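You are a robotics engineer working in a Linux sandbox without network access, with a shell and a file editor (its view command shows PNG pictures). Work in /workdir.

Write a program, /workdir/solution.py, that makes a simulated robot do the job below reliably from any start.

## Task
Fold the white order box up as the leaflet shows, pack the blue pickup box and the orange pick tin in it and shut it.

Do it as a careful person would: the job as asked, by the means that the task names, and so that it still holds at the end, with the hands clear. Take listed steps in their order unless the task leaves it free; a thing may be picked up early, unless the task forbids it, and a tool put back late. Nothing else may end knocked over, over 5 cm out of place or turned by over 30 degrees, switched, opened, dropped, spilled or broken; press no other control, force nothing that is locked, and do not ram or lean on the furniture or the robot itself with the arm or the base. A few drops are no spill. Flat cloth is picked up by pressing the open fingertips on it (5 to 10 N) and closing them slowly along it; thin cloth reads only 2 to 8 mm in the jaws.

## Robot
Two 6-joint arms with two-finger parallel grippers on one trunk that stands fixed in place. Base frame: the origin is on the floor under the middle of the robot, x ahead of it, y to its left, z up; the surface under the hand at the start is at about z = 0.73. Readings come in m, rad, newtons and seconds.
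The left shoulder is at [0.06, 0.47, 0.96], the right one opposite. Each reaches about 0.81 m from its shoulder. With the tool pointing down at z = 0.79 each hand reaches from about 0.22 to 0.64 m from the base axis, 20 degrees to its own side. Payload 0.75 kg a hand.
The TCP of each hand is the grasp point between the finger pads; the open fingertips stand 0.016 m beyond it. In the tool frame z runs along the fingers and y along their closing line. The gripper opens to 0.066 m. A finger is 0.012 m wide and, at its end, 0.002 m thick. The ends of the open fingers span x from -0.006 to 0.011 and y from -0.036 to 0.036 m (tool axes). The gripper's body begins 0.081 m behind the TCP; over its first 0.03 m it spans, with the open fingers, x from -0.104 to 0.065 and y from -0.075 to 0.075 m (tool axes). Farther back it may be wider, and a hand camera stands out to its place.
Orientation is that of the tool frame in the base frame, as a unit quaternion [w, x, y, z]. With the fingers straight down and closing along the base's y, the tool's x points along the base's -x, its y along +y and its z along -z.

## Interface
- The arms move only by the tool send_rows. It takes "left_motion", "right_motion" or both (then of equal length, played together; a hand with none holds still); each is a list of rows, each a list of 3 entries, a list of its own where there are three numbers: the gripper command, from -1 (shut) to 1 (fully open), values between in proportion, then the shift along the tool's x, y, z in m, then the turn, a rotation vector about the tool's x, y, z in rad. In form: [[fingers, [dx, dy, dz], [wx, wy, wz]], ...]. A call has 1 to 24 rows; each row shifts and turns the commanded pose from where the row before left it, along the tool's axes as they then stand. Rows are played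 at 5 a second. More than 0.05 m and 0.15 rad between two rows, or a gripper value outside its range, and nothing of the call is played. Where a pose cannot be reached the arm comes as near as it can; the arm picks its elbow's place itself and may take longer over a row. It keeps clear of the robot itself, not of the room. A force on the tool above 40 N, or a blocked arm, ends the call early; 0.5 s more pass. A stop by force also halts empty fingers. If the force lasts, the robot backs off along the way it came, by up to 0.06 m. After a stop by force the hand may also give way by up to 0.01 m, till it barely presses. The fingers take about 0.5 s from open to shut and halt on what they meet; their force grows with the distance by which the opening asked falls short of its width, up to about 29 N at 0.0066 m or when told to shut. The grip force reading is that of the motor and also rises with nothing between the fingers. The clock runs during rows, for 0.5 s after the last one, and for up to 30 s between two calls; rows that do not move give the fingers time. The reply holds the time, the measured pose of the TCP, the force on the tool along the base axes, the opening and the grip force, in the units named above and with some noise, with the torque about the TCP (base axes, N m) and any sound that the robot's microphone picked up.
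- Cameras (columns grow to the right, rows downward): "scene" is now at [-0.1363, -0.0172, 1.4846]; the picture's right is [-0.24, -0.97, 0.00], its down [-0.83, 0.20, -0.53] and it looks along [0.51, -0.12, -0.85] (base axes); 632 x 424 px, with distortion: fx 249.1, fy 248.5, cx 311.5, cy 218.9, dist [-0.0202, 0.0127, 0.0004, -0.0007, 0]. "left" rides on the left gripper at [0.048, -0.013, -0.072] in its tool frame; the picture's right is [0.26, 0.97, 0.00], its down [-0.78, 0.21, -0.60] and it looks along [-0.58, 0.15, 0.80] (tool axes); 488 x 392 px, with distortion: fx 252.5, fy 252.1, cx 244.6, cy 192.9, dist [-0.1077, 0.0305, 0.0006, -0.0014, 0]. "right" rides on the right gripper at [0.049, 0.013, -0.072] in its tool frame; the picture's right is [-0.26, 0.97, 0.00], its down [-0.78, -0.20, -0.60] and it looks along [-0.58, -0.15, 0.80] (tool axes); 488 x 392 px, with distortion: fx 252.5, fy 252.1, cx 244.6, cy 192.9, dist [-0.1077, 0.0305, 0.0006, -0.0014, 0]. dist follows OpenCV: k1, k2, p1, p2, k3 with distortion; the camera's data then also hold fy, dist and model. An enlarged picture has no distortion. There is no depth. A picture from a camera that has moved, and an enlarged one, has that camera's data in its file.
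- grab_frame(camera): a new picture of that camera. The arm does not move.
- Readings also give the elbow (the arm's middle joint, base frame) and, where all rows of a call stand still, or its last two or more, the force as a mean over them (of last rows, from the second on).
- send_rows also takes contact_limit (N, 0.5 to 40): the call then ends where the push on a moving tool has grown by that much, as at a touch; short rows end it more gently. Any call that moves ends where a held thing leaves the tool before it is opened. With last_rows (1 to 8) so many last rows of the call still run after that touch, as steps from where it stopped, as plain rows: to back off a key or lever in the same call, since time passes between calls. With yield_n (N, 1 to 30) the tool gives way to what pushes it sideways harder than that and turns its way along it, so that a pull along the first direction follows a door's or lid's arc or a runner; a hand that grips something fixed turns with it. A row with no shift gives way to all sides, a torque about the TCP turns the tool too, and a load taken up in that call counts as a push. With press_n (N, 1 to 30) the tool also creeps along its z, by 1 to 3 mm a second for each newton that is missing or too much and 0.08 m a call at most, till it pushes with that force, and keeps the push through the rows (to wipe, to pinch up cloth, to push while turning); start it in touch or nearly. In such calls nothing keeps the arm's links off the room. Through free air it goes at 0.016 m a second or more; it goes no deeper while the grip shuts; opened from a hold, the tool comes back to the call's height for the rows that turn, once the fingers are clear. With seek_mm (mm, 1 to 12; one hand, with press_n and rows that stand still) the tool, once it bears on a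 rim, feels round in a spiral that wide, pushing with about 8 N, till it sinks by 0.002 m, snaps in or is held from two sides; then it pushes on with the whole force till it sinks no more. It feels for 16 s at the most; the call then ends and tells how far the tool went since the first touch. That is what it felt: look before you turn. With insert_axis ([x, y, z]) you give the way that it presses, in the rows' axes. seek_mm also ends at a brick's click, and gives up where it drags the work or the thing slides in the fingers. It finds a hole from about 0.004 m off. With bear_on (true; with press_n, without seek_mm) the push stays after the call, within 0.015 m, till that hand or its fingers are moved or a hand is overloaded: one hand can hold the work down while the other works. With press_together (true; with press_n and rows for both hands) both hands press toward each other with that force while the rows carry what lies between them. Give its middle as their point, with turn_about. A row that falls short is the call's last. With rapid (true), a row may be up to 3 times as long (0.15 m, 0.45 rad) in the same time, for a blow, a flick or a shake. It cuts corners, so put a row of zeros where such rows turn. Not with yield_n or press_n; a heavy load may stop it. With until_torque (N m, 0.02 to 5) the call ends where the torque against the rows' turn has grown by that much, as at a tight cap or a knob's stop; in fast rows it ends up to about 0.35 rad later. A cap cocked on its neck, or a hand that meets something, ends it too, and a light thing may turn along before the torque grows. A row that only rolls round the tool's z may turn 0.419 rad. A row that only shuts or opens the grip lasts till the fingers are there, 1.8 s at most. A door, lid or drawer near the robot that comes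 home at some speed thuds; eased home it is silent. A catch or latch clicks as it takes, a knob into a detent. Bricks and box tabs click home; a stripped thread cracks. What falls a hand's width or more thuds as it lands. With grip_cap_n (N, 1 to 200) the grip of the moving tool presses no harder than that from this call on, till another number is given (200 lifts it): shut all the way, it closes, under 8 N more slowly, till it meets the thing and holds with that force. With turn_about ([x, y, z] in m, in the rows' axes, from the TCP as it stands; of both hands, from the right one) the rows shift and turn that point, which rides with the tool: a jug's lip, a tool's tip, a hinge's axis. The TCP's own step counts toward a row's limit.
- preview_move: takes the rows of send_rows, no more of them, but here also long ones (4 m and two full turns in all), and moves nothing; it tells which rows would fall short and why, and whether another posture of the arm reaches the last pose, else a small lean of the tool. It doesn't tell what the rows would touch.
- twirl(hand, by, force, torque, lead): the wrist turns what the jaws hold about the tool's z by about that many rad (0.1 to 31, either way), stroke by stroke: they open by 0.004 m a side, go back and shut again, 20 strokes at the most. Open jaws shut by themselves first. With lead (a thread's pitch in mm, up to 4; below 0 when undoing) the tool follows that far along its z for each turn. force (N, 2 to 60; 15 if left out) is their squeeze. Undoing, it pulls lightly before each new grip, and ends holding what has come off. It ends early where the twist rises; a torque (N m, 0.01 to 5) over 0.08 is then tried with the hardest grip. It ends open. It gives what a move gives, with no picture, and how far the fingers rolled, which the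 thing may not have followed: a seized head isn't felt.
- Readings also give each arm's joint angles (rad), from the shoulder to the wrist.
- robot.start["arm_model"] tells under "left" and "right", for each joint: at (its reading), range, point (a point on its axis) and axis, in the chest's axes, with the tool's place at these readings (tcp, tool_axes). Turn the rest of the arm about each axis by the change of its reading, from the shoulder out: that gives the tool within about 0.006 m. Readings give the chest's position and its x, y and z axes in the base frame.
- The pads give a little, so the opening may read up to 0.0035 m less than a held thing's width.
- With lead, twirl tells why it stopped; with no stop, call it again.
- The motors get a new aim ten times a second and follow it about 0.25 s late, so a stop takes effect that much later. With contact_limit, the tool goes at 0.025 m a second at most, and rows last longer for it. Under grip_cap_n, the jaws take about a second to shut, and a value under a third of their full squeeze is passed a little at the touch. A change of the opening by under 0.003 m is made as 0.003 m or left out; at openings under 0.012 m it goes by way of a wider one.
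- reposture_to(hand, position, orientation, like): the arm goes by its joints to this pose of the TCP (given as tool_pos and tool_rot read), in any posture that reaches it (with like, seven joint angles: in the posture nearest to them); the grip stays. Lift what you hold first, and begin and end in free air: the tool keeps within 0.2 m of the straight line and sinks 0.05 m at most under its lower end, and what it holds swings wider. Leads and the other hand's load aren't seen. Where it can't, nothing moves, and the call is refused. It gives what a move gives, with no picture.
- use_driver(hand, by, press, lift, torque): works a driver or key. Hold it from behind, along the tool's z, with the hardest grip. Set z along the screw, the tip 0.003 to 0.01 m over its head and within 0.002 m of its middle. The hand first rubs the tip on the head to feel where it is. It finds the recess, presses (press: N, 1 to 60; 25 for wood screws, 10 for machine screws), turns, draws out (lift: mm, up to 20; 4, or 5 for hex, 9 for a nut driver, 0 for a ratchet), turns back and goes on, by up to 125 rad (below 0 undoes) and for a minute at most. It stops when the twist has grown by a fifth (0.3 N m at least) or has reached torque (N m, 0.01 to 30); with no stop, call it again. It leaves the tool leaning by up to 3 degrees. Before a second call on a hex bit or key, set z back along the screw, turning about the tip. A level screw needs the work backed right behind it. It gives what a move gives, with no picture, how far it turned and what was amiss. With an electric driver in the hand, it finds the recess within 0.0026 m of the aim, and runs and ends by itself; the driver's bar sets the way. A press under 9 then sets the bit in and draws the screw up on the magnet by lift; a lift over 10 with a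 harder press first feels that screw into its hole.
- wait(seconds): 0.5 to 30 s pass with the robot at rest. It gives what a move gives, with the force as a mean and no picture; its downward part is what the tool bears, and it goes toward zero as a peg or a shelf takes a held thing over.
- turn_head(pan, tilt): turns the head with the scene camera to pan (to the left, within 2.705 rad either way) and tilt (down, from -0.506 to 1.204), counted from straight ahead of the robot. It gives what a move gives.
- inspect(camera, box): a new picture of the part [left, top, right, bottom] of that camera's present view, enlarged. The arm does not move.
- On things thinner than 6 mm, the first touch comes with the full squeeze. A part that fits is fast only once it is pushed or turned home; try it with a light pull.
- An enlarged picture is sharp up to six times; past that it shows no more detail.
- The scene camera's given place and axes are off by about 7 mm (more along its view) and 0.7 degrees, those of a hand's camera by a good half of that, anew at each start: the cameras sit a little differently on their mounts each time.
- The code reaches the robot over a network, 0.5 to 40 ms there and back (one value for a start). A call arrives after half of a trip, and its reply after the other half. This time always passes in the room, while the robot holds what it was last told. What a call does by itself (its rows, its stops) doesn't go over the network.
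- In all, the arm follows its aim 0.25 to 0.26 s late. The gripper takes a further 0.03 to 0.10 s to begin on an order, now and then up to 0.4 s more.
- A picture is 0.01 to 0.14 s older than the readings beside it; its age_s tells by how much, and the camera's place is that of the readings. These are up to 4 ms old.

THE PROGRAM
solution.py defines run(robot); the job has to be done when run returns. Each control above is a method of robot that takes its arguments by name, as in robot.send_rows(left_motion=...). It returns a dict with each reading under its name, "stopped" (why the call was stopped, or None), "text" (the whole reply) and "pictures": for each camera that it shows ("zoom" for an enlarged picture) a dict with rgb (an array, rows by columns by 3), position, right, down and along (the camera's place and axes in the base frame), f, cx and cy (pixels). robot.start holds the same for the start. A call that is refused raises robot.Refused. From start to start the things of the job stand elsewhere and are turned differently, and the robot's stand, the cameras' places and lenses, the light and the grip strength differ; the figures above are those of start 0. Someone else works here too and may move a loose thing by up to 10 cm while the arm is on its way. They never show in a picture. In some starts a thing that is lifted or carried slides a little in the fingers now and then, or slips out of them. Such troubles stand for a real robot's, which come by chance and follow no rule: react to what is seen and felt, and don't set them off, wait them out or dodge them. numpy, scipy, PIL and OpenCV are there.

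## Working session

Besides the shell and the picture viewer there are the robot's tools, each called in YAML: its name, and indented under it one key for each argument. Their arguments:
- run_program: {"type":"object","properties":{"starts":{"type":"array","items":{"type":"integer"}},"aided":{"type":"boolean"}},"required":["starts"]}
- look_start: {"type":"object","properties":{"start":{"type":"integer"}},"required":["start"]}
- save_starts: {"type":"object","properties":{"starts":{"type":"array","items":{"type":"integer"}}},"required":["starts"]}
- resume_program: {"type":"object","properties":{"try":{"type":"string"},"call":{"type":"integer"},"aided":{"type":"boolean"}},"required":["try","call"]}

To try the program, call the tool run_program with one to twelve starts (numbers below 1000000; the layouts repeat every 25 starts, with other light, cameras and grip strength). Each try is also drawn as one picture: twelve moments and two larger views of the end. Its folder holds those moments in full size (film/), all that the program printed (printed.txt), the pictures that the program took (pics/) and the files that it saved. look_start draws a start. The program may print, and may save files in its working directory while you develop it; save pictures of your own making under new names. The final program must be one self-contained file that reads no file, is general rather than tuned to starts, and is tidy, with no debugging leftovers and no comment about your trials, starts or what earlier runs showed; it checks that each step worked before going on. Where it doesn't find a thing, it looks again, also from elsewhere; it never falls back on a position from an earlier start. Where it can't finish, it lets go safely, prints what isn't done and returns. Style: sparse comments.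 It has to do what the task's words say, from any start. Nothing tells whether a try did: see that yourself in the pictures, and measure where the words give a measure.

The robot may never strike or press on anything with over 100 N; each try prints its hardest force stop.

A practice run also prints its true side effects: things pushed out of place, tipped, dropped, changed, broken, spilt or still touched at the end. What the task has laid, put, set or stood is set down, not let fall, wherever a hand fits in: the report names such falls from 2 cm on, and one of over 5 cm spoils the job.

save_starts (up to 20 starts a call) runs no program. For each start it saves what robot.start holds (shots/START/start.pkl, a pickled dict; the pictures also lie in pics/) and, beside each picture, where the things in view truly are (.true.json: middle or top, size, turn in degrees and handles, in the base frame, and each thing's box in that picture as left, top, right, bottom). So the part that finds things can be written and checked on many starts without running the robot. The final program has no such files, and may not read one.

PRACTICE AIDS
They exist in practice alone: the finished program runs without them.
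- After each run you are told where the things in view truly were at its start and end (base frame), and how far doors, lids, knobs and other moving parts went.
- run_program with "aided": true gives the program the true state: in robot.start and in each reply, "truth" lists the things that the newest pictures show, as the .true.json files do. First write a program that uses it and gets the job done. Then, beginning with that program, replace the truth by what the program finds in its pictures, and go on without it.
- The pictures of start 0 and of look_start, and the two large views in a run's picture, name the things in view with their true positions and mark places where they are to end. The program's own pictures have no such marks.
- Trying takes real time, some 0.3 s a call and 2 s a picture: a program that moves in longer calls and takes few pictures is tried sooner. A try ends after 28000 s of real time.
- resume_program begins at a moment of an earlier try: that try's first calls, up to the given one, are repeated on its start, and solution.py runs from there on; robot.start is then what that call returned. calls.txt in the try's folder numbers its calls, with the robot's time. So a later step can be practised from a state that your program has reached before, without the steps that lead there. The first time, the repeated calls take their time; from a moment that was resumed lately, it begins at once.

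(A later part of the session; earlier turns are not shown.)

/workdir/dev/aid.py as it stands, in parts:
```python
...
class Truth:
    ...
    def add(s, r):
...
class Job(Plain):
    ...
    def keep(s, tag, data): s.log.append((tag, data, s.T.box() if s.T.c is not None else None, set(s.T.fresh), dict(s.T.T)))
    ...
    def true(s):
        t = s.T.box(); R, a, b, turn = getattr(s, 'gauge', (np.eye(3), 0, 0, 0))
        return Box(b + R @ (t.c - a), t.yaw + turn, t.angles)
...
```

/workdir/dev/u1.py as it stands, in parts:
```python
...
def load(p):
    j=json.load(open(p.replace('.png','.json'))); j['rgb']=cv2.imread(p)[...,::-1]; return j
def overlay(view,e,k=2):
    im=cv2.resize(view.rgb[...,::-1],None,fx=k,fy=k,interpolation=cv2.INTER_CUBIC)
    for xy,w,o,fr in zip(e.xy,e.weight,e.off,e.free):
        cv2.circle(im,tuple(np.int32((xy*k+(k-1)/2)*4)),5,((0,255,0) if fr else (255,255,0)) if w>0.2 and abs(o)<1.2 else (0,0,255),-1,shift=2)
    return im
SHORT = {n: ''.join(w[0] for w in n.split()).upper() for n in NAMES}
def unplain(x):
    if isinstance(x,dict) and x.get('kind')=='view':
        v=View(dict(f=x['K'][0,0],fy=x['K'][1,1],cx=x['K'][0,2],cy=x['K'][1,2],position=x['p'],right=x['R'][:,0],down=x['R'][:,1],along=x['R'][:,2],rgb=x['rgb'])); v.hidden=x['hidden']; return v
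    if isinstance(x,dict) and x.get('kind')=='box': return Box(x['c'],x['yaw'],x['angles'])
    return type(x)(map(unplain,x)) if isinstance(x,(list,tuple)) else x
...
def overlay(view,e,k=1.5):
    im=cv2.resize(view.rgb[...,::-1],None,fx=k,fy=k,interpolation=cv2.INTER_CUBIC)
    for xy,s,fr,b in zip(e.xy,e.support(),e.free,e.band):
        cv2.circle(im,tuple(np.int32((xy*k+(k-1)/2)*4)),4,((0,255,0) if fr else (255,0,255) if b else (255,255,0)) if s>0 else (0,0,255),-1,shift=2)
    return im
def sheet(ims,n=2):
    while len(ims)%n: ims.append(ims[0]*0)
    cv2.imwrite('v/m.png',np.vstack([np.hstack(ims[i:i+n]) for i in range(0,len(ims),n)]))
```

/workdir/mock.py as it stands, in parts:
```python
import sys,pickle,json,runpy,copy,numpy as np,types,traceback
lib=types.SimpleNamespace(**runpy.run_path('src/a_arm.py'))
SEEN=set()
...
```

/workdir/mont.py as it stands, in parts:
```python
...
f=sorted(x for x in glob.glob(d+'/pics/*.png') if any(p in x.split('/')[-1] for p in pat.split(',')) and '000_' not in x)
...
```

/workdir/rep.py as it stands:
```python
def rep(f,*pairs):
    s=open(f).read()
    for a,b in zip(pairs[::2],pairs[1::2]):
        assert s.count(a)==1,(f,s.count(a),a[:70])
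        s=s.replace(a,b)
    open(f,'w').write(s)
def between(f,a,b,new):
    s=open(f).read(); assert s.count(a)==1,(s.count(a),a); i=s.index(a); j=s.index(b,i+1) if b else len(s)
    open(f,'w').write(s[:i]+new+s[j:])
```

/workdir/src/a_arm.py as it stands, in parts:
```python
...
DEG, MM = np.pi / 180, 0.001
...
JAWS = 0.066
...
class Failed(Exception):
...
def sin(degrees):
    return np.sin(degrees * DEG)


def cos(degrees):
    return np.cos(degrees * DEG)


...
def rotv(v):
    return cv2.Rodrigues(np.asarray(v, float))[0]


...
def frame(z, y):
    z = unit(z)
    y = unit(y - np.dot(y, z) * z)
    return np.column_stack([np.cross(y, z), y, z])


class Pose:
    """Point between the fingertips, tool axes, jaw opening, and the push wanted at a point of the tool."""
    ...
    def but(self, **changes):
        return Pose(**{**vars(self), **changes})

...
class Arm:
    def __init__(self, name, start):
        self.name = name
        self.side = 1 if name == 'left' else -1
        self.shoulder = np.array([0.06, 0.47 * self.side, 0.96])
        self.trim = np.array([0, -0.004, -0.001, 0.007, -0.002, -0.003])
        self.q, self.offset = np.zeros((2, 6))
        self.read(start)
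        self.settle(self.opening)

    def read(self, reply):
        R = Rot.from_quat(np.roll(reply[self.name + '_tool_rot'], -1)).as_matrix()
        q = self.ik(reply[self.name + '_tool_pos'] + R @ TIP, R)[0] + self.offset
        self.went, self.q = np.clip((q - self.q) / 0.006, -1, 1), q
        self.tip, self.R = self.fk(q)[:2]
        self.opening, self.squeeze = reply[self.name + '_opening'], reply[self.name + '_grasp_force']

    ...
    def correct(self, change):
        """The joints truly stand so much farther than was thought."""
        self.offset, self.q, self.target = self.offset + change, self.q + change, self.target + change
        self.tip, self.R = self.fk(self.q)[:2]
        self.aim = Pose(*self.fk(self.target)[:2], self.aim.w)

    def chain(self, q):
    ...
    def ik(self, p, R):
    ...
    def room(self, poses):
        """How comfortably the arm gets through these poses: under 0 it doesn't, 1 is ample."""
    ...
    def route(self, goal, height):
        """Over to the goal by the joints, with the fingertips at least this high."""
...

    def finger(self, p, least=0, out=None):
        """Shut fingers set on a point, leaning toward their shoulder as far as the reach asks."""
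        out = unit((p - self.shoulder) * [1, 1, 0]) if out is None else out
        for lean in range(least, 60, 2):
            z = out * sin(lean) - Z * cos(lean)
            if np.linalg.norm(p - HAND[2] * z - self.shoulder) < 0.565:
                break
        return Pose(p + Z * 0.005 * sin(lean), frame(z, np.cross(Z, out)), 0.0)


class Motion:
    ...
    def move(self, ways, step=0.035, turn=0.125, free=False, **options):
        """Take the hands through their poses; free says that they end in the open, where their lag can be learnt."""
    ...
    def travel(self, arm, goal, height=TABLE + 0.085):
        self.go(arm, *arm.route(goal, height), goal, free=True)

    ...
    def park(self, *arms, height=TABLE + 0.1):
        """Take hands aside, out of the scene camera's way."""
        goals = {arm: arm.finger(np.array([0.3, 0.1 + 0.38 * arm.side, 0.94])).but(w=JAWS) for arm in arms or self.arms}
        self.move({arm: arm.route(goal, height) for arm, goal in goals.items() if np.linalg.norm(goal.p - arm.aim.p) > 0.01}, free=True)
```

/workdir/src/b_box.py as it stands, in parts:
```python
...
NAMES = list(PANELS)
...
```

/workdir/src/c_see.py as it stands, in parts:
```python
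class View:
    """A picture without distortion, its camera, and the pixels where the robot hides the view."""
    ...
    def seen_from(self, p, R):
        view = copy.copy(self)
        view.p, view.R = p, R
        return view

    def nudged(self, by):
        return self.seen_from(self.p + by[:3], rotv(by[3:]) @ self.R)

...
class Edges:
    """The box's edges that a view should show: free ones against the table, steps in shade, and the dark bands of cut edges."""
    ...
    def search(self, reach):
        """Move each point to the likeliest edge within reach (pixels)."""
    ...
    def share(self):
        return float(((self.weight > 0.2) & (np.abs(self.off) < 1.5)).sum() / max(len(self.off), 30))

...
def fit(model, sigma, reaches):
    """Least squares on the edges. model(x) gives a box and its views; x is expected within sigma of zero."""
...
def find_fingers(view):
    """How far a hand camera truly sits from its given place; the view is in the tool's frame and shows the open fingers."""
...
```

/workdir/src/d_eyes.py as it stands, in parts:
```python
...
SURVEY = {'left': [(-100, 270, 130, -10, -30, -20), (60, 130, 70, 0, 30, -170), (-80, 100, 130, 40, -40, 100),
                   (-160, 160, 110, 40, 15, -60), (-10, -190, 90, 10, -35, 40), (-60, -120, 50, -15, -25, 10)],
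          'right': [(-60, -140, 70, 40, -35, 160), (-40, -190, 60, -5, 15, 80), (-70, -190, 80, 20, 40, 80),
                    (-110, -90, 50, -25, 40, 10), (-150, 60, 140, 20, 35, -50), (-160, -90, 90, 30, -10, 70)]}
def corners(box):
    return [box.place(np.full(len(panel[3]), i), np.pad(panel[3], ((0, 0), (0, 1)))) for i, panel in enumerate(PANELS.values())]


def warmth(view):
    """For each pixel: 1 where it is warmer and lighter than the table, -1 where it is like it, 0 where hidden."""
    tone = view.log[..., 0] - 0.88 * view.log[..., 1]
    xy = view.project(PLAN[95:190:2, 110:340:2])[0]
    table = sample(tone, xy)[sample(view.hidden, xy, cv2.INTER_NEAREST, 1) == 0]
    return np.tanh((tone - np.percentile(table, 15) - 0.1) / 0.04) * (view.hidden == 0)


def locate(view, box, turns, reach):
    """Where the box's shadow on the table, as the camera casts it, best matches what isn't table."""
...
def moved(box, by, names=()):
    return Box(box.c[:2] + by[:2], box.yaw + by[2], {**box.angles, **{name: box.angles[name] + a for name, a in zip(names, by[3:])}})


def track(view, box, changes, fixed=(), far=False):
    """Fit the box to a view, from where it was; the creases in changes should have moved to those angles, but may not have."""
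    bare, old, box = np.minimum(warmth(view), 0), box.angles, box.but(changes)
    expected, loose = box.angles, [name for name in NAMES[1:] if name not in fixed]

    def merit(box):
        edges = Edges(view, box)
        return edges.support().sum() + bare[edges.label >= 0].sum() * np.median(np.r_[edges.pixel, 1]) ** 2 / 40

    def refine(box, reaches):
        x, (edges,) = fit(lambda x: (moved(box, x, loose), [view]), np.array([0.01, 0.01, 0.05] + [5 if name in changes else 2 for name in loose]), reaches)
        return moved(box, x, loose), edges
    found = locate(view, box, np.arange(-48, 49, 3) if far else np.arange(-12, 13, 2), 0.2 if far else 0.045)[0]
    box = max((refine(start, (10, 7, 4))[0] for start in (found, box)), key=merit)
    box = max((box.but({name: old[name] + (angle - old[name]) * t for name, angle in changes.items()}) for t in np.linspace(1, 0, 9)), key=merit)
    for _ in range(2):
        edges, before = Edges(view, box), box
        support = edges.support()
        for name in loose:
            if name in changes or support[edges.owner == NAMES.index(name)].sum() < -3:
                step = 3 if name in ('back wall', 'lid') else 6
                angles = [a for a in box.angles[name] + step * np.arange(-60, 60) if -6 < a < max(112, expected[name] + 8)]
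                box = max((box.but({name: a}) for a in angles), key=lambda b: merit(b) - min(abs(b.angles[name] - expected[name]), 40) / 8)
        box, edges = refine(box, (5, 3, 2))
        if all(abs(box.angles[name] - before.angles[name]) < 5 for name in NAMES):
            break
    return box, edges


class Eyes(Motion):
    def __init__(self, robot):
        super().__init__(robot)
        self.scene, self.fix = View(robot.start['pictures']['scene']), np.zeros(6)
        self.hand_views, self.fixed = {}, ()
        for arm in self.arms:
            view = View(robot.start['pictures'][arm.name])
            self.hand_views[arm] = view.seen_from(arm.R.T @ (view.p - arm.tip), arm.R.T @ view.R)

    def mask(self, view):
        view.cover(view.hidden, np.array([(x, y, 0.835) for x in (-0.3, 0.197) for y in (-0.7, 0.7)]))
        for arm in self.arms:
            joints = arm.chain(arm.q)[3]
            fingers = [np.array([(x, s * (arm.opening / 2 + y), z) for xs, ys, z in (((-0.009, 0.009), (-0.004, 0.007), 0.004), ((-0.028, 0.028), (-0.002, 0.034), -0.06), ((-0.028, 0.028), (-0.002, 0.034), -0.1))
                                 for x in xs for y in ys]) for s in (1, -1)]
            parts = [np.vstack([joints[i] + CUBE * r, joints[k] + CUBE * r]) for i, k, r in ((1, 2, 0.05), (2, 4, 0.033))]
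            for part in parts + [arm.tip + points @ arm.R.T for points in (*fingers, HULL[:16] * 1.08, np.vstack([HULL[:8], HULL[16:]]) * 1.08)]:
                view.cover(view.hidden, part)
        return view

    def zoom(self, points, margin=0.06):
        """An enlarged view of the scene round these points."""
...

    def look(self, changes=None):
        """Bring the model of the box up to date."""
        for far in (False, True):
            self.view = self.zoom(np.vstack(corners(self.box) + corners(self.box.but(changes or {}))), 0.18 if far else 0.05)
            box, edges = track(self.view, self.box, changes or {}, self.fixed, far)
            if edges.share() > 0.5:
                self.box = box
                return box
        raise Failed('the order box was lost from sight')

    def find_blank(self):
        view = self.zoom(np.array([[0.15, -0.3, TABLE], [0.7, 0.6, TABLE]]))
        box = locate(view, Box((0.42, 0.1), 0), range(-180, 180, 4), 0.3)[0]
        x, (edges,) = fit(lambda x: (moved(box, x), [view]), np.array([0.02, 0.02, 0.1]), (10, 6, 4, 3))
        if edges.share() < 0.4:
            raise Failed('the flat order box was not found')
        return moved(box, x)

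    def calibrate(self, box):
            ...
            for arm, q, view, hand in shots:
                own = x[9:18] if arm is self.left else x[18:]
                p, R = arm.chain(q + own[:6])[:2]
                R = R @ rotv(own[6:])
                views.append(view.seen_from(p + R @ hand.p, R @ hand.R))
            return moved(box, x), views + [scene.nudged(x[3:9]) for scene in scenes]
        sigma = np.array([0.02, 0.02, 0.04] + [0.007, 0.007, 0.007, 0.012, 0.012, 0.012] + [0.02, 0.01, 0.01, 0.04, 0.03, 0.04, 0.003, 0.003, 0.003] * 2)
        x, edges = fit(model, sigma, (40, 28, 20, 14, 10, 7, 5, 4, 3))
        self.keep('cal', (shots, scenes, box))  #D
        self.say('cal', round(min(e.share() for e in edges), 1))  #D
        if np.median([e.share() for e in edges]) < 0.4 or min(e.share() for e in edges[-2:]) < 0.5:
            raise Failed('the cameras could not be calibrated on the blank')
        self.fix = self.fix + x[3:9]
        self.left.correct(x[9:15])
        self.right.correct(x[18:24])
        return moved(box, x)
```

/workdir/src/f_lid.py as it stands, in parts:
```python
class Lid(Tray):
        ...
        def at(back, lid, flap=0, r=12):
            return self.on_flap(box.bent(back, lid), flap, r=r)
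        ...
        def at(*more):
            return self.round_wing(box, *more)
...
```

View /workdir/v/m.png

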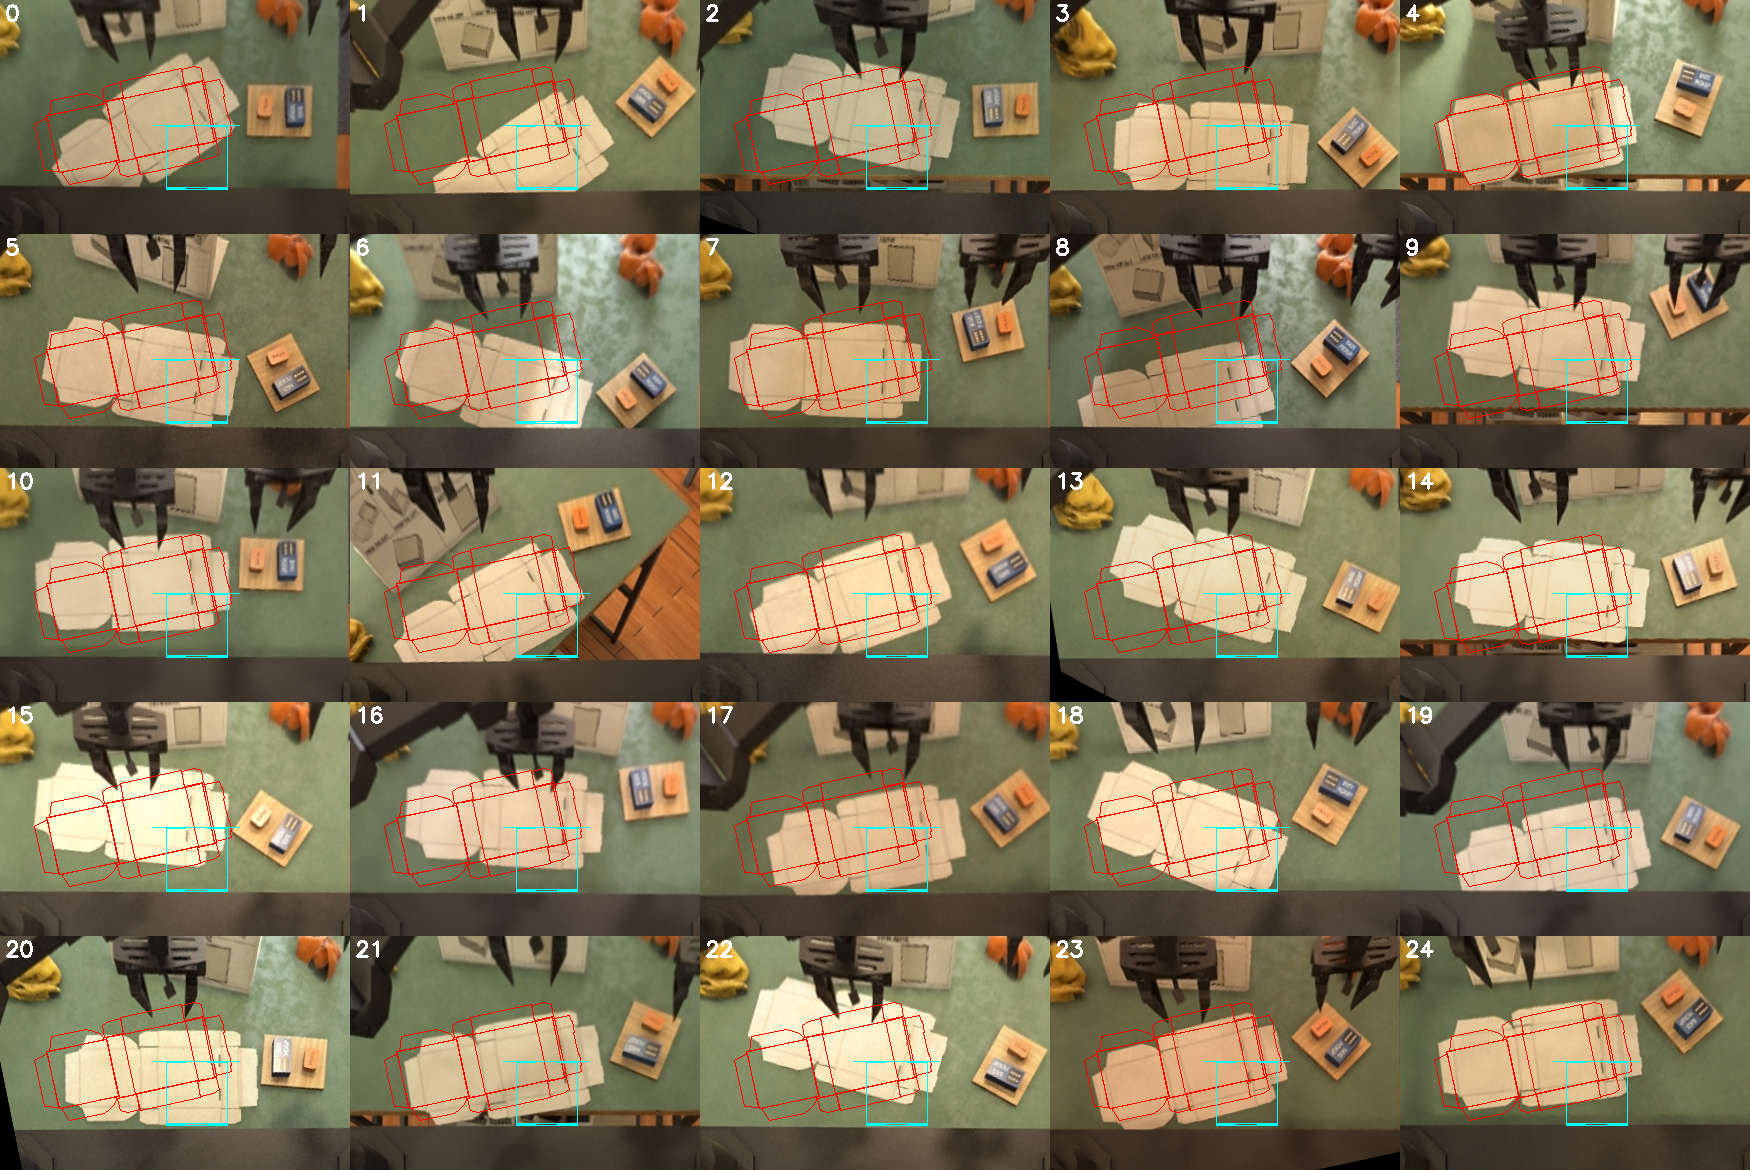

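```bash
cd /workdir && cat > v/cal.py <<'E'
exec(open('dev/u1.py').read())
def calib(d, show=False):
    L=pickle.load(open(d+'/log.pkl','rb')); e=[unplain(e) for e in L if e[0]=='cal'][0]
    (shots,scenes,box),truth=e[1],e[2]
    s=pickle.load(open('shots/0/start.pkl','rb')); A={n:Arm(n,s) for n in ('left','right')}
    def model(x):
        views=[]
        for arm,q,view,hand in shots:
            own=x[9:18] if arm=='left' else x[18:]
            p,R=A[arm].chain(q+own[:6])[:2]; R=R@rotv(own[6:])
            views.append(view.seen_from(p+R@hand.p,R@hand.R))
        return moved(box,x),views+[sc.nudged(x[3:9]) for sc in scenes]
    sigma = np.array([0.02, 0.02, 0.04] + [0.007, 0.007, 0.007, 0.012, 0.012, 0.012] + [0.02, 0.01, 0.01, 0.04, 0.03, 0.04, 0.003, 0.003, 0.003] * 2)
    x,edges=fit(model,sigma,(40,28,20,14,10,7,5,4,3))
    b=moved(box,x)
    print(d,'shares',np.array([e.share() for e in edges]),'err',((b.c-truth.c)[:2]*1000).round(1),round((b.yaw-truth.yaw)/DEG,2))
    print(' cam',x[3:6]*1000,x[6:9]/DEG,'\n L',x[9:18]/DEG,'R',x[18:]/DEG, 'mount',shots[0][3].p*1000,shots[-1][3].p*1000)
    if show:
        e0=[Edges(v,b).search(3) for v in model(x)[1]]
        sheet([overlay(e.view,e,0.8) for e in e0[:12]],4)
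if __name__=='__main__':
    for d in sorted(glob.glob(f'runs/{sys.argv[1]}*')): calib(d, d.endswith(sys.argv[2]))
E
python v/cal.py 074 26
```

```text
runs/074_start10 shares [0.94 0.69 0.98 0.91 0.98 0.71 0.88 0.87 0.62 0.85 0.89 0.98 0.99 0.99] err [-2.2 -0.4] 0.17
 cam [-5.48 -3.89 -0.68] [-0.    0.01  0.15] 
 L [ 0.58 -0.14 -0.01 -1.61  1.03  0.2  -0.32 -0.21 -0.  ] R [-0.44 -0.49  0.51  1.57 -0.25 -2.4  -0.11 -0.06 -0.01] mount [ 44.98 -13.15 -91.74] [ 41.41  13.98 -92.74]
runs/074_start15 shares [0.84 0.36 0.86 0.91 0.98 0.92 0.79 0.81 0.55 0.69 0.9  0.82 1.   1.  ] err [-3.4 -1.2] -0.29
 cam [-7.85  1.35  0.88] [0.06 0.09 0.09] 
 L [-1.36  0.5  -0.2   3.3   0.33 -3.9   0.32  0.1  -0.01] R [-0.35  0.15 -0.08  0.87  0.96 -0.32 -0.02 -0.26  0.  ] mount [ 47.51 -13.15 -90.72] [ 46.14  13.78 -90.51]
runs/074_start26 shares [0.83 0.5  0.78 0.63 0.91 0.35 0.15 0.7  0.45 0.64 0.96 0.73 0.98 0.98] err [1.6 2.9] 0.77
 cam [-3.07  1.54  3.13] [-0.16  0.13  0.49] 
 L [ 1.52  0.87 -0.22 -1.99  0.38  3.01 -0.    0.1   0.02] R [-0.18  0.53  0.28  1.42 -2.99 -2.55  0.27  0.35 -0.01] mount [ 48.26 -12.45 -93.15] [ 42.81  12.55 -88.17]
runs/074_start29 shares [0.81 0.62 0.84 0.91 0.99 0.85 0.87 0.8  0.46 0.7  0.93 0.99 1.   1.  ] err [-1.4 -8.6] -0.93
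 cam [-2.15  4.78 -2.73] [ 0.4   0.01 -0.03] 
 L [ 0.17 -0.18 -0.04 -2.99 -0.96 -1.72  0.37 -0.26 -0.01] R [ 0.27  0.16 -0.32 -2.75  2.75 -3.55 -0.07  0.19 -0.02] mount [ 40.25 -14.79 -84.64] [ 51.66  11.75 -94.07]
```

View /workdir/v/m.png

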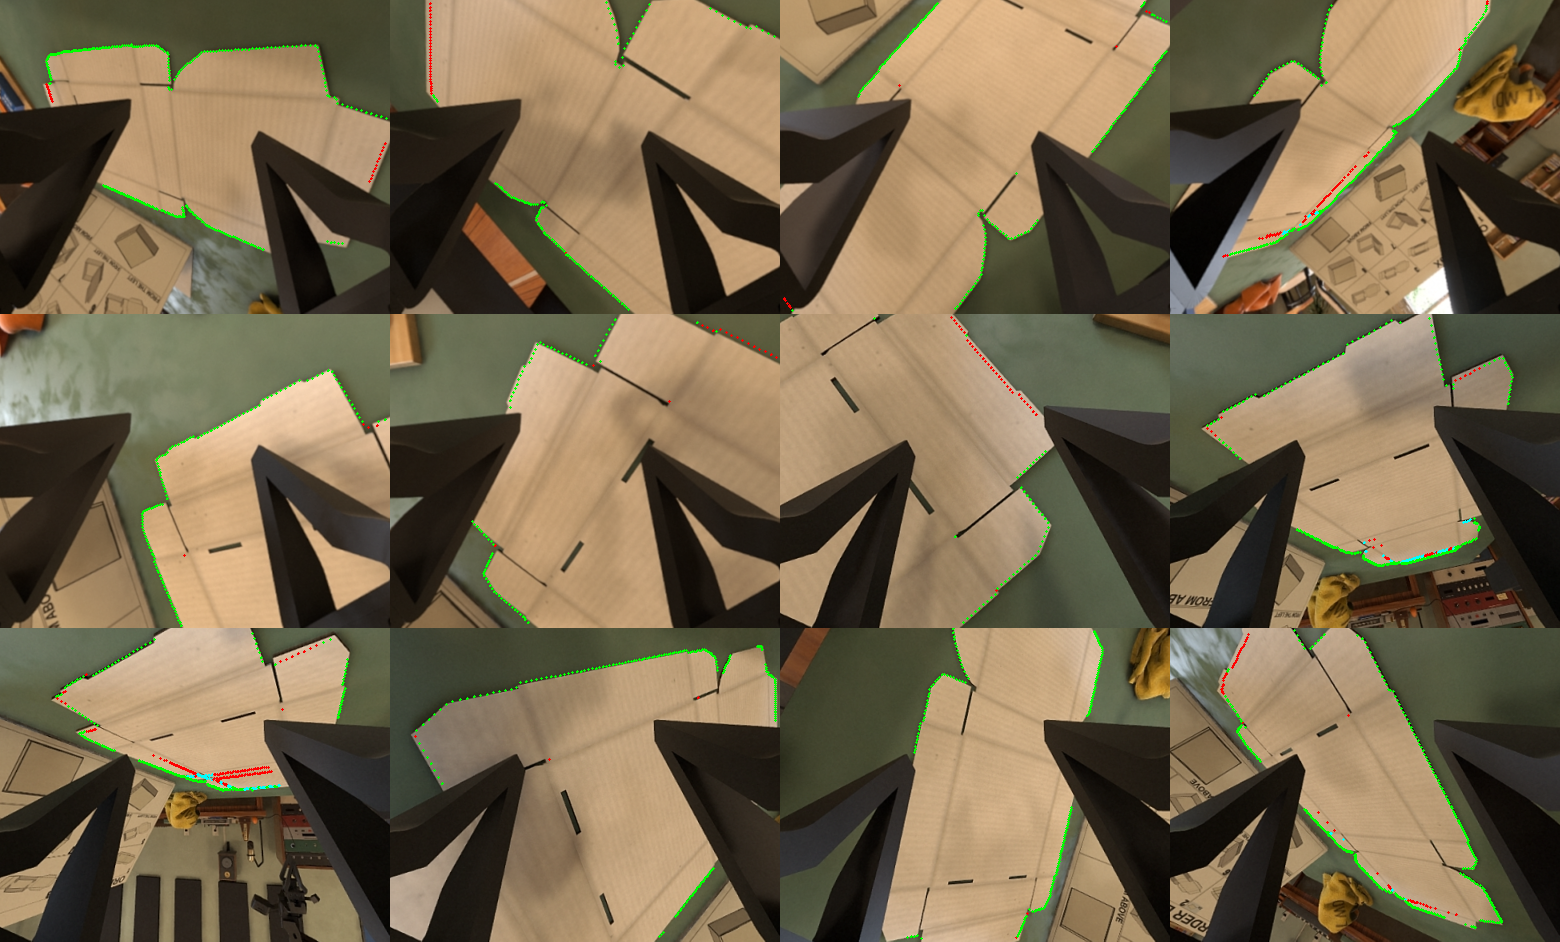

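```bash
cd /workdir && python - <<'E'
exec(open('dev/u1.py').read())
for d in sorted(glob.glob('runs/074*')):
    L=pickle.load(open(d+'/log.pkl','rb')); e=[e for e in L if e[0]=='cal'][0]
    T=e[4]; print(d,{SHORT[n]:(T[n]['now'],T[n]['centre'][2]) for n in NAMES if n in T and (abs(T[n]['now'])>0.2 or T[n]['centre'][2]!=0.731)})
    print({n:T[n].get('size') for n in ('white order box','inside','lid','lid flap','inner wall','left side') if n in T})
S=set()
for n in range(25):
    for c in ['scene','left','right']:
        for x in json.load(open(f'shots/{n}/pics/000_{c}.true.json'))['things']:
            if 'size' in x: S.add((x['name'],tuple(x['size'])))
print(sorted(S))
E
```

```text
runs/074_start10 {'FW': (0.0, 0.732), 'WT': (-0.0, 0.732), 'IW': (0.0, 0.732), 'BW': (-0.0, 0.732), 'LF': (0.0, 0.732), 'LS': (0.0, 0.732), 'LFE': (0.0, 0.732), 'LBE': (0.0, 0.732), 'LLW': (0.0, 0.732), 'RS': (0.0, 0.732), 'RFE': (0.0, 0.732), 'RBE': (0.0, 0.732), 'RLW': (0.0, 0.732)}
{'white order box': [0.183, 0.193, 0.003], 'inside': [0.156, 0.156], 'lid': None, 'lid flap': None, 'inner wall': None, 'left side': None}
runs/074_start15 {'FW': (-0.0, 0.732), 'WT': (-0.0, 0.732), 'IW': (0.0, 0.732), 'BW': (-0.0, 0.732), 'LF': (0.0, 0.732), 'LS': (0.0, 0.732), 'LFE': (0.0, 0.732), 'LBE': (0.0, 0.732), 'LLW': (0.0, 0.732), 'RS': (0.0, 0.732), 'RFE': (0.0, 0.732), 'RBE': (0.0, 0.732), 'RLW': (0.0, 0.732)}
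{'white order box': [0.183, 0.193, 0.003], 'inside': [0.156, 0.156], 'lid': None, 'lid flap': None, 'inner wall': None, 'left side': None}
runs/074_start26 {'FW': (-0.0, 0.732), 'WT': (-0.0, 0.732), 'BW': (-0.0, 0.732), 'LF': (0.0, 0.732), 'LS': (0.0, 0.732), 'LFE': (0.0, 0.732), 'LBE': (0.1, 0.732), 'LLW': (0.1, 0.732), 'RS': (0.0, 0.732), 'RFE': (0.0, 0.732), 'RBE': (0.0, 0.732), 'RLW': (0.1, 0.732)}
{'white order box': [0.183, 0.193, 0.003], 'inside': [0.156, 0.156], 'lid': None, 'lid flap': None, 'inner wall': None, 'left side': None}
runs/074_start29 {'FW': (0.0, 0.732), 'WT': (-0.0, 0.732), 'BW': (-0.0, 0.732), 'LF': (0.0, 0.732), 'LS': (0.0, 0.732), 'LFE': (0.0, 0.732), 'LBE': (0.0, 0.732), 'LLW': (0.0, 0.732), 'RS': (0.0, 0.732), 'RFE': (0.0, 0.732), 'RBE': (0.0, 0.732), 'RLW': (0.0, 0.732)}
{'white order box': [0.183, 0.193, 0.003], 'inside': [0.156, 0.156], 'lid': None, 'lid flap': None, 'inner wall': None, 'left side': None}
[('blue pickup box', (0.1, 0.052, 0.021)), ('orange pick tin', (0.059, 0.041, 0.017)), ('order board', (0.15, 0.19, 0.009)), ('white order box', (0.183, 0.193, 0.003)), ('white order box inside', (0.156, 0.156))]
```

```bash
cd /workdir && python v/cal.py 073 none; grep -h -o "engaged[^;]*" runs/073_start*/printed.txt | tr '\n' ';'
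```

```text
runs/073_start10 shares [0.94 0.87 0.88 0.92 0.87 0.87 0.99 0.86 0.58 0.88 0.99 0.99 1.   1.  ] err [-2.3  0.2] 0.38
 cam [-4.17  0.72 -1.41] [-0.31  0.13  0.15] 
 L [ 0.6   0.05  0.03 -1.61  0.86  0.03 -0.12 -0.03 -0.  ] R [-0.4  -0.17  0.33  1.56 -0.24 -2.42 -0.16 -0.   -0.01] mount [ 44.98 -13.15 -91.74] [ 41.41  13.98 -92.74]
runs/073_start15 shares [0.92 0.79 0.85 0.9  0.98 0.99 1.   0.86 0.6  0.98 0.99 0.91 1.   0.99] err [-4.2 -1.1] -0.49
 cam [-5.34 -1.3   6.29] [0.29 0.37 0.09] 
 L [-1.39  0.23 -0.06  3.18  0.47 -3.81  0.15 -0.06 -0.02] R [-0.29 -0.17  0.13  0.95  0.98 -0.23 -0.11 -0.34  0.  ] mount [ 47.51 -13.15 -90.72] [ 46.14  13.78 -90.51]
runs/073_start26 shares [0.94 0.91 0.98 0.97 0.99 0.86 0.88 0.84 0.59 0.77 1.   0.97 1.   1.  ] err [0.9 1.9] 0.52
 cam [-2.89 -0.86 14.01] [-0.17  0.35  0.54] 
 L [ 1.32 -0.01  0.12 -2.02  0.52  2.86 -0.09  0.02  0.02] R [-0.13 -0.18  0.62  1.38 -2.72 -2.65  0.24  0.27 -0.01] mount [ 48.01 -12.45 -92.65] [ 42.56  12.55 -87.67]
runs/073_start29 shares [0.86 0.58 0.85 0.9  0.96 0.99 0.76 0.88 0.57 0.97 0.99 0.8  1.   1.  ] err [-2.3 -7.7] -0.78
 cam [ 0.04  4.01 -2.46] [0.49 0.23 0.01] 
 L [ 0.18 -0.01  0.03 -3.05 -0.99 -1.68  0.41 -0.29 -0.01] R [ 0.37  0.39 -0.46 -2.7   2.72 -3.37 -0.14  0.15 -0.01] mount [ 40.25 -14.79 -84.64] [ 51.66  11.75 -94.07]
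runs/073_start37 shares [0.87 0.79 0.92 0.91 0.93 0.98 0.99 0.87 0.57 0.62 0.93 0.97 1.   1.  ] err [-2.5 -0.2] 0.33
 cam [ 0.4   3.1  -0.42] [-0.87  0.17  1.  ] 
 L [-0.55  0.11  0.14  1.79  0.37 -0.67 -0.2  -0.12 -0.  ] R [ 0.81  0.38 -0.36 -1.45 -0.15 -4.86  0.22 -0.02 -0.03] mount [ 50.58 -10.2  -89.46] [ 45.49  11.66 -87.18]
```

```bash
cd /workdir && tail -14 runs/074_start10/calls.txt | cut -c1-330; ls runs/074_start10/film; python - <<'E'
import cv2,glob
fs=sorted(glob.glob('/workdir/runs/074_start10/film/*'))
print([ (f.split('/')[-1], cv2.imread(f).shape) for f in fs][-4:])
E
cat mont.py
```

```text
245 293.8 s preview_move
246 298.1 s send_rows
247 298.2 s inspect
248 298.8 s inspect
249 299.4 s preview_move
250 304.5 s send_rows
251 304.6 s preview_move
252 306.3 s send_rows
253 306.4 s preview_move
254 309.5 s send_rows
255 309.5 s preview_move
256 311.7 s send_rows
257 311.7 s preview_move
258 313.0 s send_rows
00_0s.png
01_20s.png
02_46s.png
03_68s.png
04_99s.png
05_118s.png
06_142s.png
07_168s.png
08_211s.png
09_241s.png
10_281s.png
11_313s.png
[('08_211s.png', (400, 640, 3)), ('09_241s.png', (400, 640, 3)), ('10_281s.png', (400, 640, 3)), ('11_313s.png', (400, 640, 3))]
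import sys,glob,cv2,numpy as np
d=sorted(glob.glob('runs/*'))[-1] if sys.argv[1]=='last' else glob.glob('runs/%s*'%sys.argv[1])[0]
pat=sys.argv[2] if len(sys.argv)>2 else 'zoom'
f=sorted(x for x in glob.glob(d+'/pics/*.png') if any(p in x.split('/')[-1] for p in pat.split(',')) and '000_' not in x)
if len(sys.argv)>3: f=eval('f['+sys.argv[3]+']')
W=int(sys.argv[4]) if len(sys.argv)>4 else 520
ims=[]
for x in f:
    im=cv2.imread(x); im=cv2.resize(im,(W,int(W*0.7)),interpolation=cv2.INTER_AREA); im=(255*(im/255.)**0.8).astype(np.uint8)
    cv2.putText(im,x.split('/')[-1][:-4],(4,16),0,0.5,(0,255,255),1); ims.append(im)
n=min(len(ims),1600//W if len(ims)!=4 else 2)
while len(ims)%n: ims.append(ims[0]*0)
cv2.imwrite('v/m.png',np.vstack([np.hstack(ims[i:i+n]) for i in range(0,len(ims),n)])); print(d,len(f))
```

```bash
cd /workdir
python - <<'E'
from rep import *
between('src/d_eyes.py','def track(view','class Eyes','''def track(views, box, changes, fixed=(), far=False):
    """Fit the box to the scene's view and those of the hands; the creases in changes should have moved to those angles, but may not have."""
    bare, old, box = [np.minimum(warmth(view), 0) for view in views], box.angles, box.but(changes)
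    expected = box.angles

    def merit(box, views):
        edges = [Edges(view, box) for view in views]
        return sum(e.support().sum() + table[e.label >= 0].sum() * np.median(np.r_[e.pixel, 1]) ** 2 / 40 for e, table in zip(edges, bare))

    def refine(box, reaches):
        loose = [name for name in NAMES[1:] if name not in fixed and (name in changes or box.angles[name] > 2)]

        def model(x):
            return moved(box, x, loose), views[:1] + [view.nudged(by) for view, by in zip(views[1:], x[3 + len(loose):].reshape(-1, 6))]
        sigma = [0.01, 0.01, 0.05] + [5 if name in changes else 2 for name in loose] + ([0.002] * 3 + [0.005] * 3) * len(views[1:])
        return model(fit(model, np.array(sigma), reaches)[0])
    found = locate(views[0], box, np.arange(-48, 49, 3) if far else np.arange(-12, 13, 2), 0.2 if far else 0.045)[0]
    box, seen = max((refine(start, (10, 7, 4)) for start in (found, box)), key=lambda fitted: merit(*fitted))
    box = max([box] + [box.but({name: old[name] + (angle - old[name]) * t for name, angle in changes.items()}) for t in np.linspace(1, 0, 9)],
              key=lambda box: merit(box, seen))
    for _ in range(3):
        edges, before = [Edges(view, box) for view in seen], box
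        owner, support = np.concatenate([e.owner for e in edges]), np.concatenate([e.support() for e in edges])
        for name in NAMES[1:]:
            if name not in fixed and (name in changes or support[owner == NAMES.index(name)].sum() < -3):
                angles = np.r_[box.angles[name], 0:max(112, expected[name] + 8):3 if name in ('back wall', 'lid') else 6]
                box = max((box.but({name: a}) for a in angles), key=lambda b: merit(b, seen) - min(abs(b.angles[name] - expected[name]), 40) / 8)
        box, seen = refine(box, (7, 5, 3, 2))
        if all(abs(box.angles[name] - before.angles[name]) < 5 for name in NAMES):
            break
    return box, [Edges(view, box).search(2) for view in seen]


class Camera:
    """A hand's camera: its given and its true place in the tool's frame."""

    def __init__(self, arm, picture):
        view, self.arm = View(picture), arm
        self.given = self.true = view.seen_from(arm.R.T @ (view.p - arm.tip), arm.R.T @ view.R)

    def shoot(self, robot):
        """A view, and the joints' readings for it."""
        view = View(robot.grab_frame(camera=self.arm.name)['pictures'][self.arm.name])
        R = view.R @ self.given.R.T
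        return view, self.arm.ik(view.p - R @ self.given.p, R)[0]

    def learn(self, views):
        """Find the fingers, which stay put in these views."""
        still = copy.copy(self.given)
        still.rgb = np.max([view.rgb for view in views], 0)
        grey = still.rgb.mean(2)
        still.hidden = cv2.dilate(np.uint8(grey < 0.5 * np.percentile(grey, 70)), np.ones((15, 15)))
        self.true = still.seen_from(still.p + find_fingers(still), still.R)

    def turned(self, by):
        return self.true.seen_from(rotv(by) @ self.true.p, rotv(by) @ self.true.R)

    def placed(self, view, q, by=np.zeros(9)):
        p, R = self.arm.chain(q + self.arm.offset + by[:6])[:2]
        true = self.turned(by[6:])
        view = view.seen_from(p + R @ true.p, R @ true.R)
        view.hidden = true.hidden
        return view


''')
between('src/d_eyes.py','        self.hand_views, self.fixed = {}, ()','    def mask','''        self.cameras = {arm: Camera(arm, robot.start['pictures'][arm.name]) for arm in self.arms}
        self.fixed, self.calibrated = (), False

''')
between('src/d_eyes.py','    def look(self','    def find_blank','''    def look(self, changes=None):
        """Bring the model of the box up to date; parked hands look too."""
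        hands = [camera.placed(*camera.shoot(self.robot)) for arm, camera in self.cameras.items() if self.calibrated and arm.parked()]
        for far in (False, True):
            self.views = [self.zoom(np.vstack(corners(self.box) + corners(self.box.but(changes or {}))), 0.18 if far else 0.05)] + hands
            box, edges = track(self.views, self.box, changes or {}, self.fixed if self.calibrated else NAMES, far)
            self.shares = [round(e.share(), 1) for e in edges]  #D
            if edges[0].share() > 0.5:
                self.box = box
                return box
        raise Failed('the order box was lost from sight')

''')
between('src/d_eyes.py','        for arm in self.arms:\n            views, hand','        sigma = np.array([0.02, 0.02, 0.04]','''        for arm, camera in self.cameras.items():
            for u, v, z, a, b, roll in SURVEY[arm.name]:
                self.travel(arm, Pose(box.at(u, v, z), box.B @ frame([np.tan(a * DEG), np.tan(b * DEG), -1], [-sin(roll), cos(roll), 0])))
                shots.append((arm, *camera.shoot(self.robot)))
            self.park(arm)
            shots.append((arm, *camera.shoot(self.robot)))
            camera.learn([view for owner, view, _ in shots if owner is arm])
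        scenes.append(self.zoom(np.vstack(corners(box))))
        own = {self.left: np.s_[9:18], self.right: np.s_[18:]}

        def model(x):
            return moved(box, x), [self.cameras[arm].placed(view, q, x[own[arm]]) for arm, view, q in shots] + [scene.nudged(x[3:9]) for scene in scenes]
''')
rep('src/d_eyes.py','''        self.fix = self.fix + x[3:9]
        self.left.correct(x[9:15])
        self.right.correct(x[18:24])
''','''        self.fix, self.calibrated = x[3:9], True
        for arm, camera in self.cameras.items():
            arm.correct(x[own[arm]][:6])
            camera.true = camera.turned(x[own[arm]][6:])
''',"        self.keep('cal', (shots, scenes, box))  #D\n","        self.keep('cal', (shots, scenes, box, [c.true for c in self.cameras.values()]))  #D\n")
rep('src/a_arm.py','''        self.q, self.offset = np.zeros((2, 6))
''','''        self.q, self.offset = np.zeros((2, 6))
        self.home = Pose([0.3, 0.1 + 0.38 * self.side, 0.94], frame(-Z, [self.side * sin(78), cos(78), 0]))
''','''    def finger(self, p''','''    def parked(self):
        return np.linalg.norm(self.home.p - self.aim.p) < 0.003 and self.aim.w == JAWS

    def finger(self, p''')
between('src/a_arm.py','        """Take hands aside',None,'''        """Take hands aside, out of the scene camera's way, with their cameras toward the box."""
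        self.move({arm: arm.route(arm.home, height) for arm in arms or self.arms if not arm.parked()}, free=True)


''')
E
python - <<'E'
exec(open('/workdir/dev/u1.py').read().replace("'src/","'/workdir/src/"))
s=pickle.load(open('/workdir/shots/0/start.pkl','rb'))
for n in ('left','right'):
    a=Arm(n,s); print(a.home.R.round(2).tolist(),a.room([a.home]),a.ik(a.home.p,a.home.R))
E
```

```text
[[-0.21, 0.98, -0.0], [0.98, 0.21, -0.0], [0.0, 0.0, -1.0]] 1.0 (array([ 0.03, -0.33,  2.26,  0.  ,  1.21,  1.39]), np.float64(0.3104282589886648))
[[-0.21, -0.98, -0.0], [-0.98, 0.21, -0.0], [0.0, 0.0, -1.0]] 1.0 (array([ 0.68, -0.1 ,  2.04,  0.  ,  1.2 , -0.69]), np.float64(0.36543054210015624))
```

```bash
cd /workdir && for s in 10 15 26 29 37; do tail -c 700 runs/073_start$s/printed.txt | tr '\n' ' '; echo; done
```

```text
LS63; [191 225s] look 409 90 5.0 ; [200 236s] look 407 88 3.0 ; [209 248s] look 405 87 1.2 ; round RBE169 w15/0; round LBE165 w16/0; [230 276s] look 406 88 0.6 RBE89 LBE87; [231 276s] look 406 88 0.6 RBE89 LBE87; round RFE172 w0/15; round LFE168 w0/14; [252 303s] look 406 89 1.2 RFE90 LFE90; [253 303s] look 406 89 1.2 RFE90 LFE90; tipped LS50 FW-0 w0/0; over FW-0 WT0 IW0 w0/56; down FW0 WT0 IW0 LFE95 RFE90 w3/33; vice FW0 WT0 IW0 w3/0; press 0 FW0 WT0 IW0 w0/0; press 0 FW0 WT0 IW0 w0/0; press 0 FW0 WT0 IW0 w0/0; press 0 FW0 WT0 IW0 w0/0; press 0 FW0 WT0 IW0 w0/0; [361 410s] look 407 73 3.0 FW0 WT0 IW0;Not done: the tabs of the front wall did not click in   at []  [362 410s] look 407 73 3.0 ;
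S70; [191 220s] look 412 95 3.6 ; [200 232s] look 408 92 1.2 ; [209 243s] look 404 91 0.3 ; round RBE171 w15/0; round LBE164 w16/0; [230 270s] look 404 91 0.3 RBE90 LBE86; [231 270s] look 404 91 0.3 RBE90 LBE86; round RFE172 w0/16; round LFE162 w0/16; [252 296s] look 404 90 0.3 RFE90 LFE85; [253 296s] look 404 90 0.3 RFE90 LFE85; tipped LS92 FW39 w3/0; over FW8 WT1 IW0 w3/56; down FW8 WT1 IW0 LFE90 RFE89 w3/33; vice FW8 WT1 IW0 w3/0; press 0 FW8 WT1 IW0 w0/0; press 0 FW8 WT1 IW0 w0/0; press 0 FW8 WT1 IW0 w0/0; press 0 FW8 WT1 IW0 w0/0; press 0 FW8 WT1 IW0 w0/0; [361 404s] look 421 78 -0.9 FW8 WT1 IW0;Not done: the tabs of the front wall did not click in   at []  [362 404s] look 421 78 -0.9 ;
1 277s] look 403 86 0.9 ; round RBE166 w16/0; round LBE172 w14/0; [252 305s] look 406 86 0.3 RBE90 LBE92; [253 305s] look 406 86 0.3 RBE90 LBE92; [262 318s] look 403 87 -0.6 ; round RFE166 w0/15; round LFE168 w0/16; [283 343s] look 404 87 -0.3 RFE87 LFE89; [284 343s] look 404 87 -0.3 RFE87 LFE89; tipped LS92 FW40 w3/0; over FW90 WT65 IW14 w3/57; down FW90 WT97 IW57 LFE90 RFE90 w3/33; vice FW90 WT70 IW110 w3/9; press 0 FW90 WT74 IW106 w0/8; press 0 FW90 WT75 IW105 w0/8; press 0 FW90 WT76 IW104 w0/9; press 0 FW90 WT77 IW103 w0/9; press 0 FW90 WT78 IW103 w0/8; [392 449s] look 415 81 -0.9 FW90 WT79 IW100;Not done: the tabs of the front wall did not click in   at []  [393 449s] look 415 81 -0.9 ;
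] look 400 85 3.9 RBE90 LBE86; [229 270s] look 400 85 3.9 RBE90 LBE86; [238 282s] look 399 84 1.8 ; [247 294s] look 399 84 0.6 ; (left the tool) w0/15; round RFE166 w0/15; round LFE172 w0/15; [270 320s] look 411 90 5.9 RFE92 LFE91; [271 320s] look 411 90 5.9 RFE92 LFE91; [280 332s] look 407 87 2.1 ; [289 344s] look 404 87 1.2 ; tipped LS39 FW-0 w8/0; over FW-0 WT0 IW0 w0/56; down FW0 WT0 IW0 LFE91 RFE92 w0/34; vice FW0 WT0 IW0 w0/0; press 0 FW-0 WT0 IW0 w0/0; press 0 FW0 WT0 IW0 w0/0; press 0 FW0 WT0 IW0 w0/0; press 0 FW0 WT0 IW0 w0/0; press 0 FW0 WT0 IW0 w0/0; [397 449s] look 420 81 -1.8 FW0 WT0 IW0;Not done: the tabs of the front wall did not click in   at []  [398 449s] look 420 81 -1.8 ;
5.4 ; [211 249s] look 404 86 2.1 ; [220 261s] look 403 87 1.5 ; round RBE169 w16/0; round LBE168 w16/0; [241 288s] look 405 86 0.3 RBE89 LBE89; [242 288s] look 405 86 0.3 RBE89 LBE89; round RFE171 w0/16; round LFE170 w0/14; [263 314s] look 406 87 0.9 RFE90 LFE91; [264 314s] look 406 87 0.9 RFE90 LFE91; [273 327s] look 403 86 0.0 ; tipped LS48 FW-0 w0/0; over FW-0 WT0 IW0 w0/56; down FW0 WT0 IW0 LFE95 RFE90 w3/33; vice FW0 WT0 IW0 w3/0; press 0 FW0 WT0 IW0 w0/0; press 0 FW0 WT0 IW0 w0/0; press 0 FW0 WT0 IW0 w0/0; press 0 FW0 WT0 IW0 w0/0; press 0 FW0 WT0 IW0 w0/0; [381 434s] look 410 85 1.8 FW0 WT0 IW0;Not done: the tabs of the front wall did not click in   at []  [382 434s] look 410 85 1.8 ;
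```

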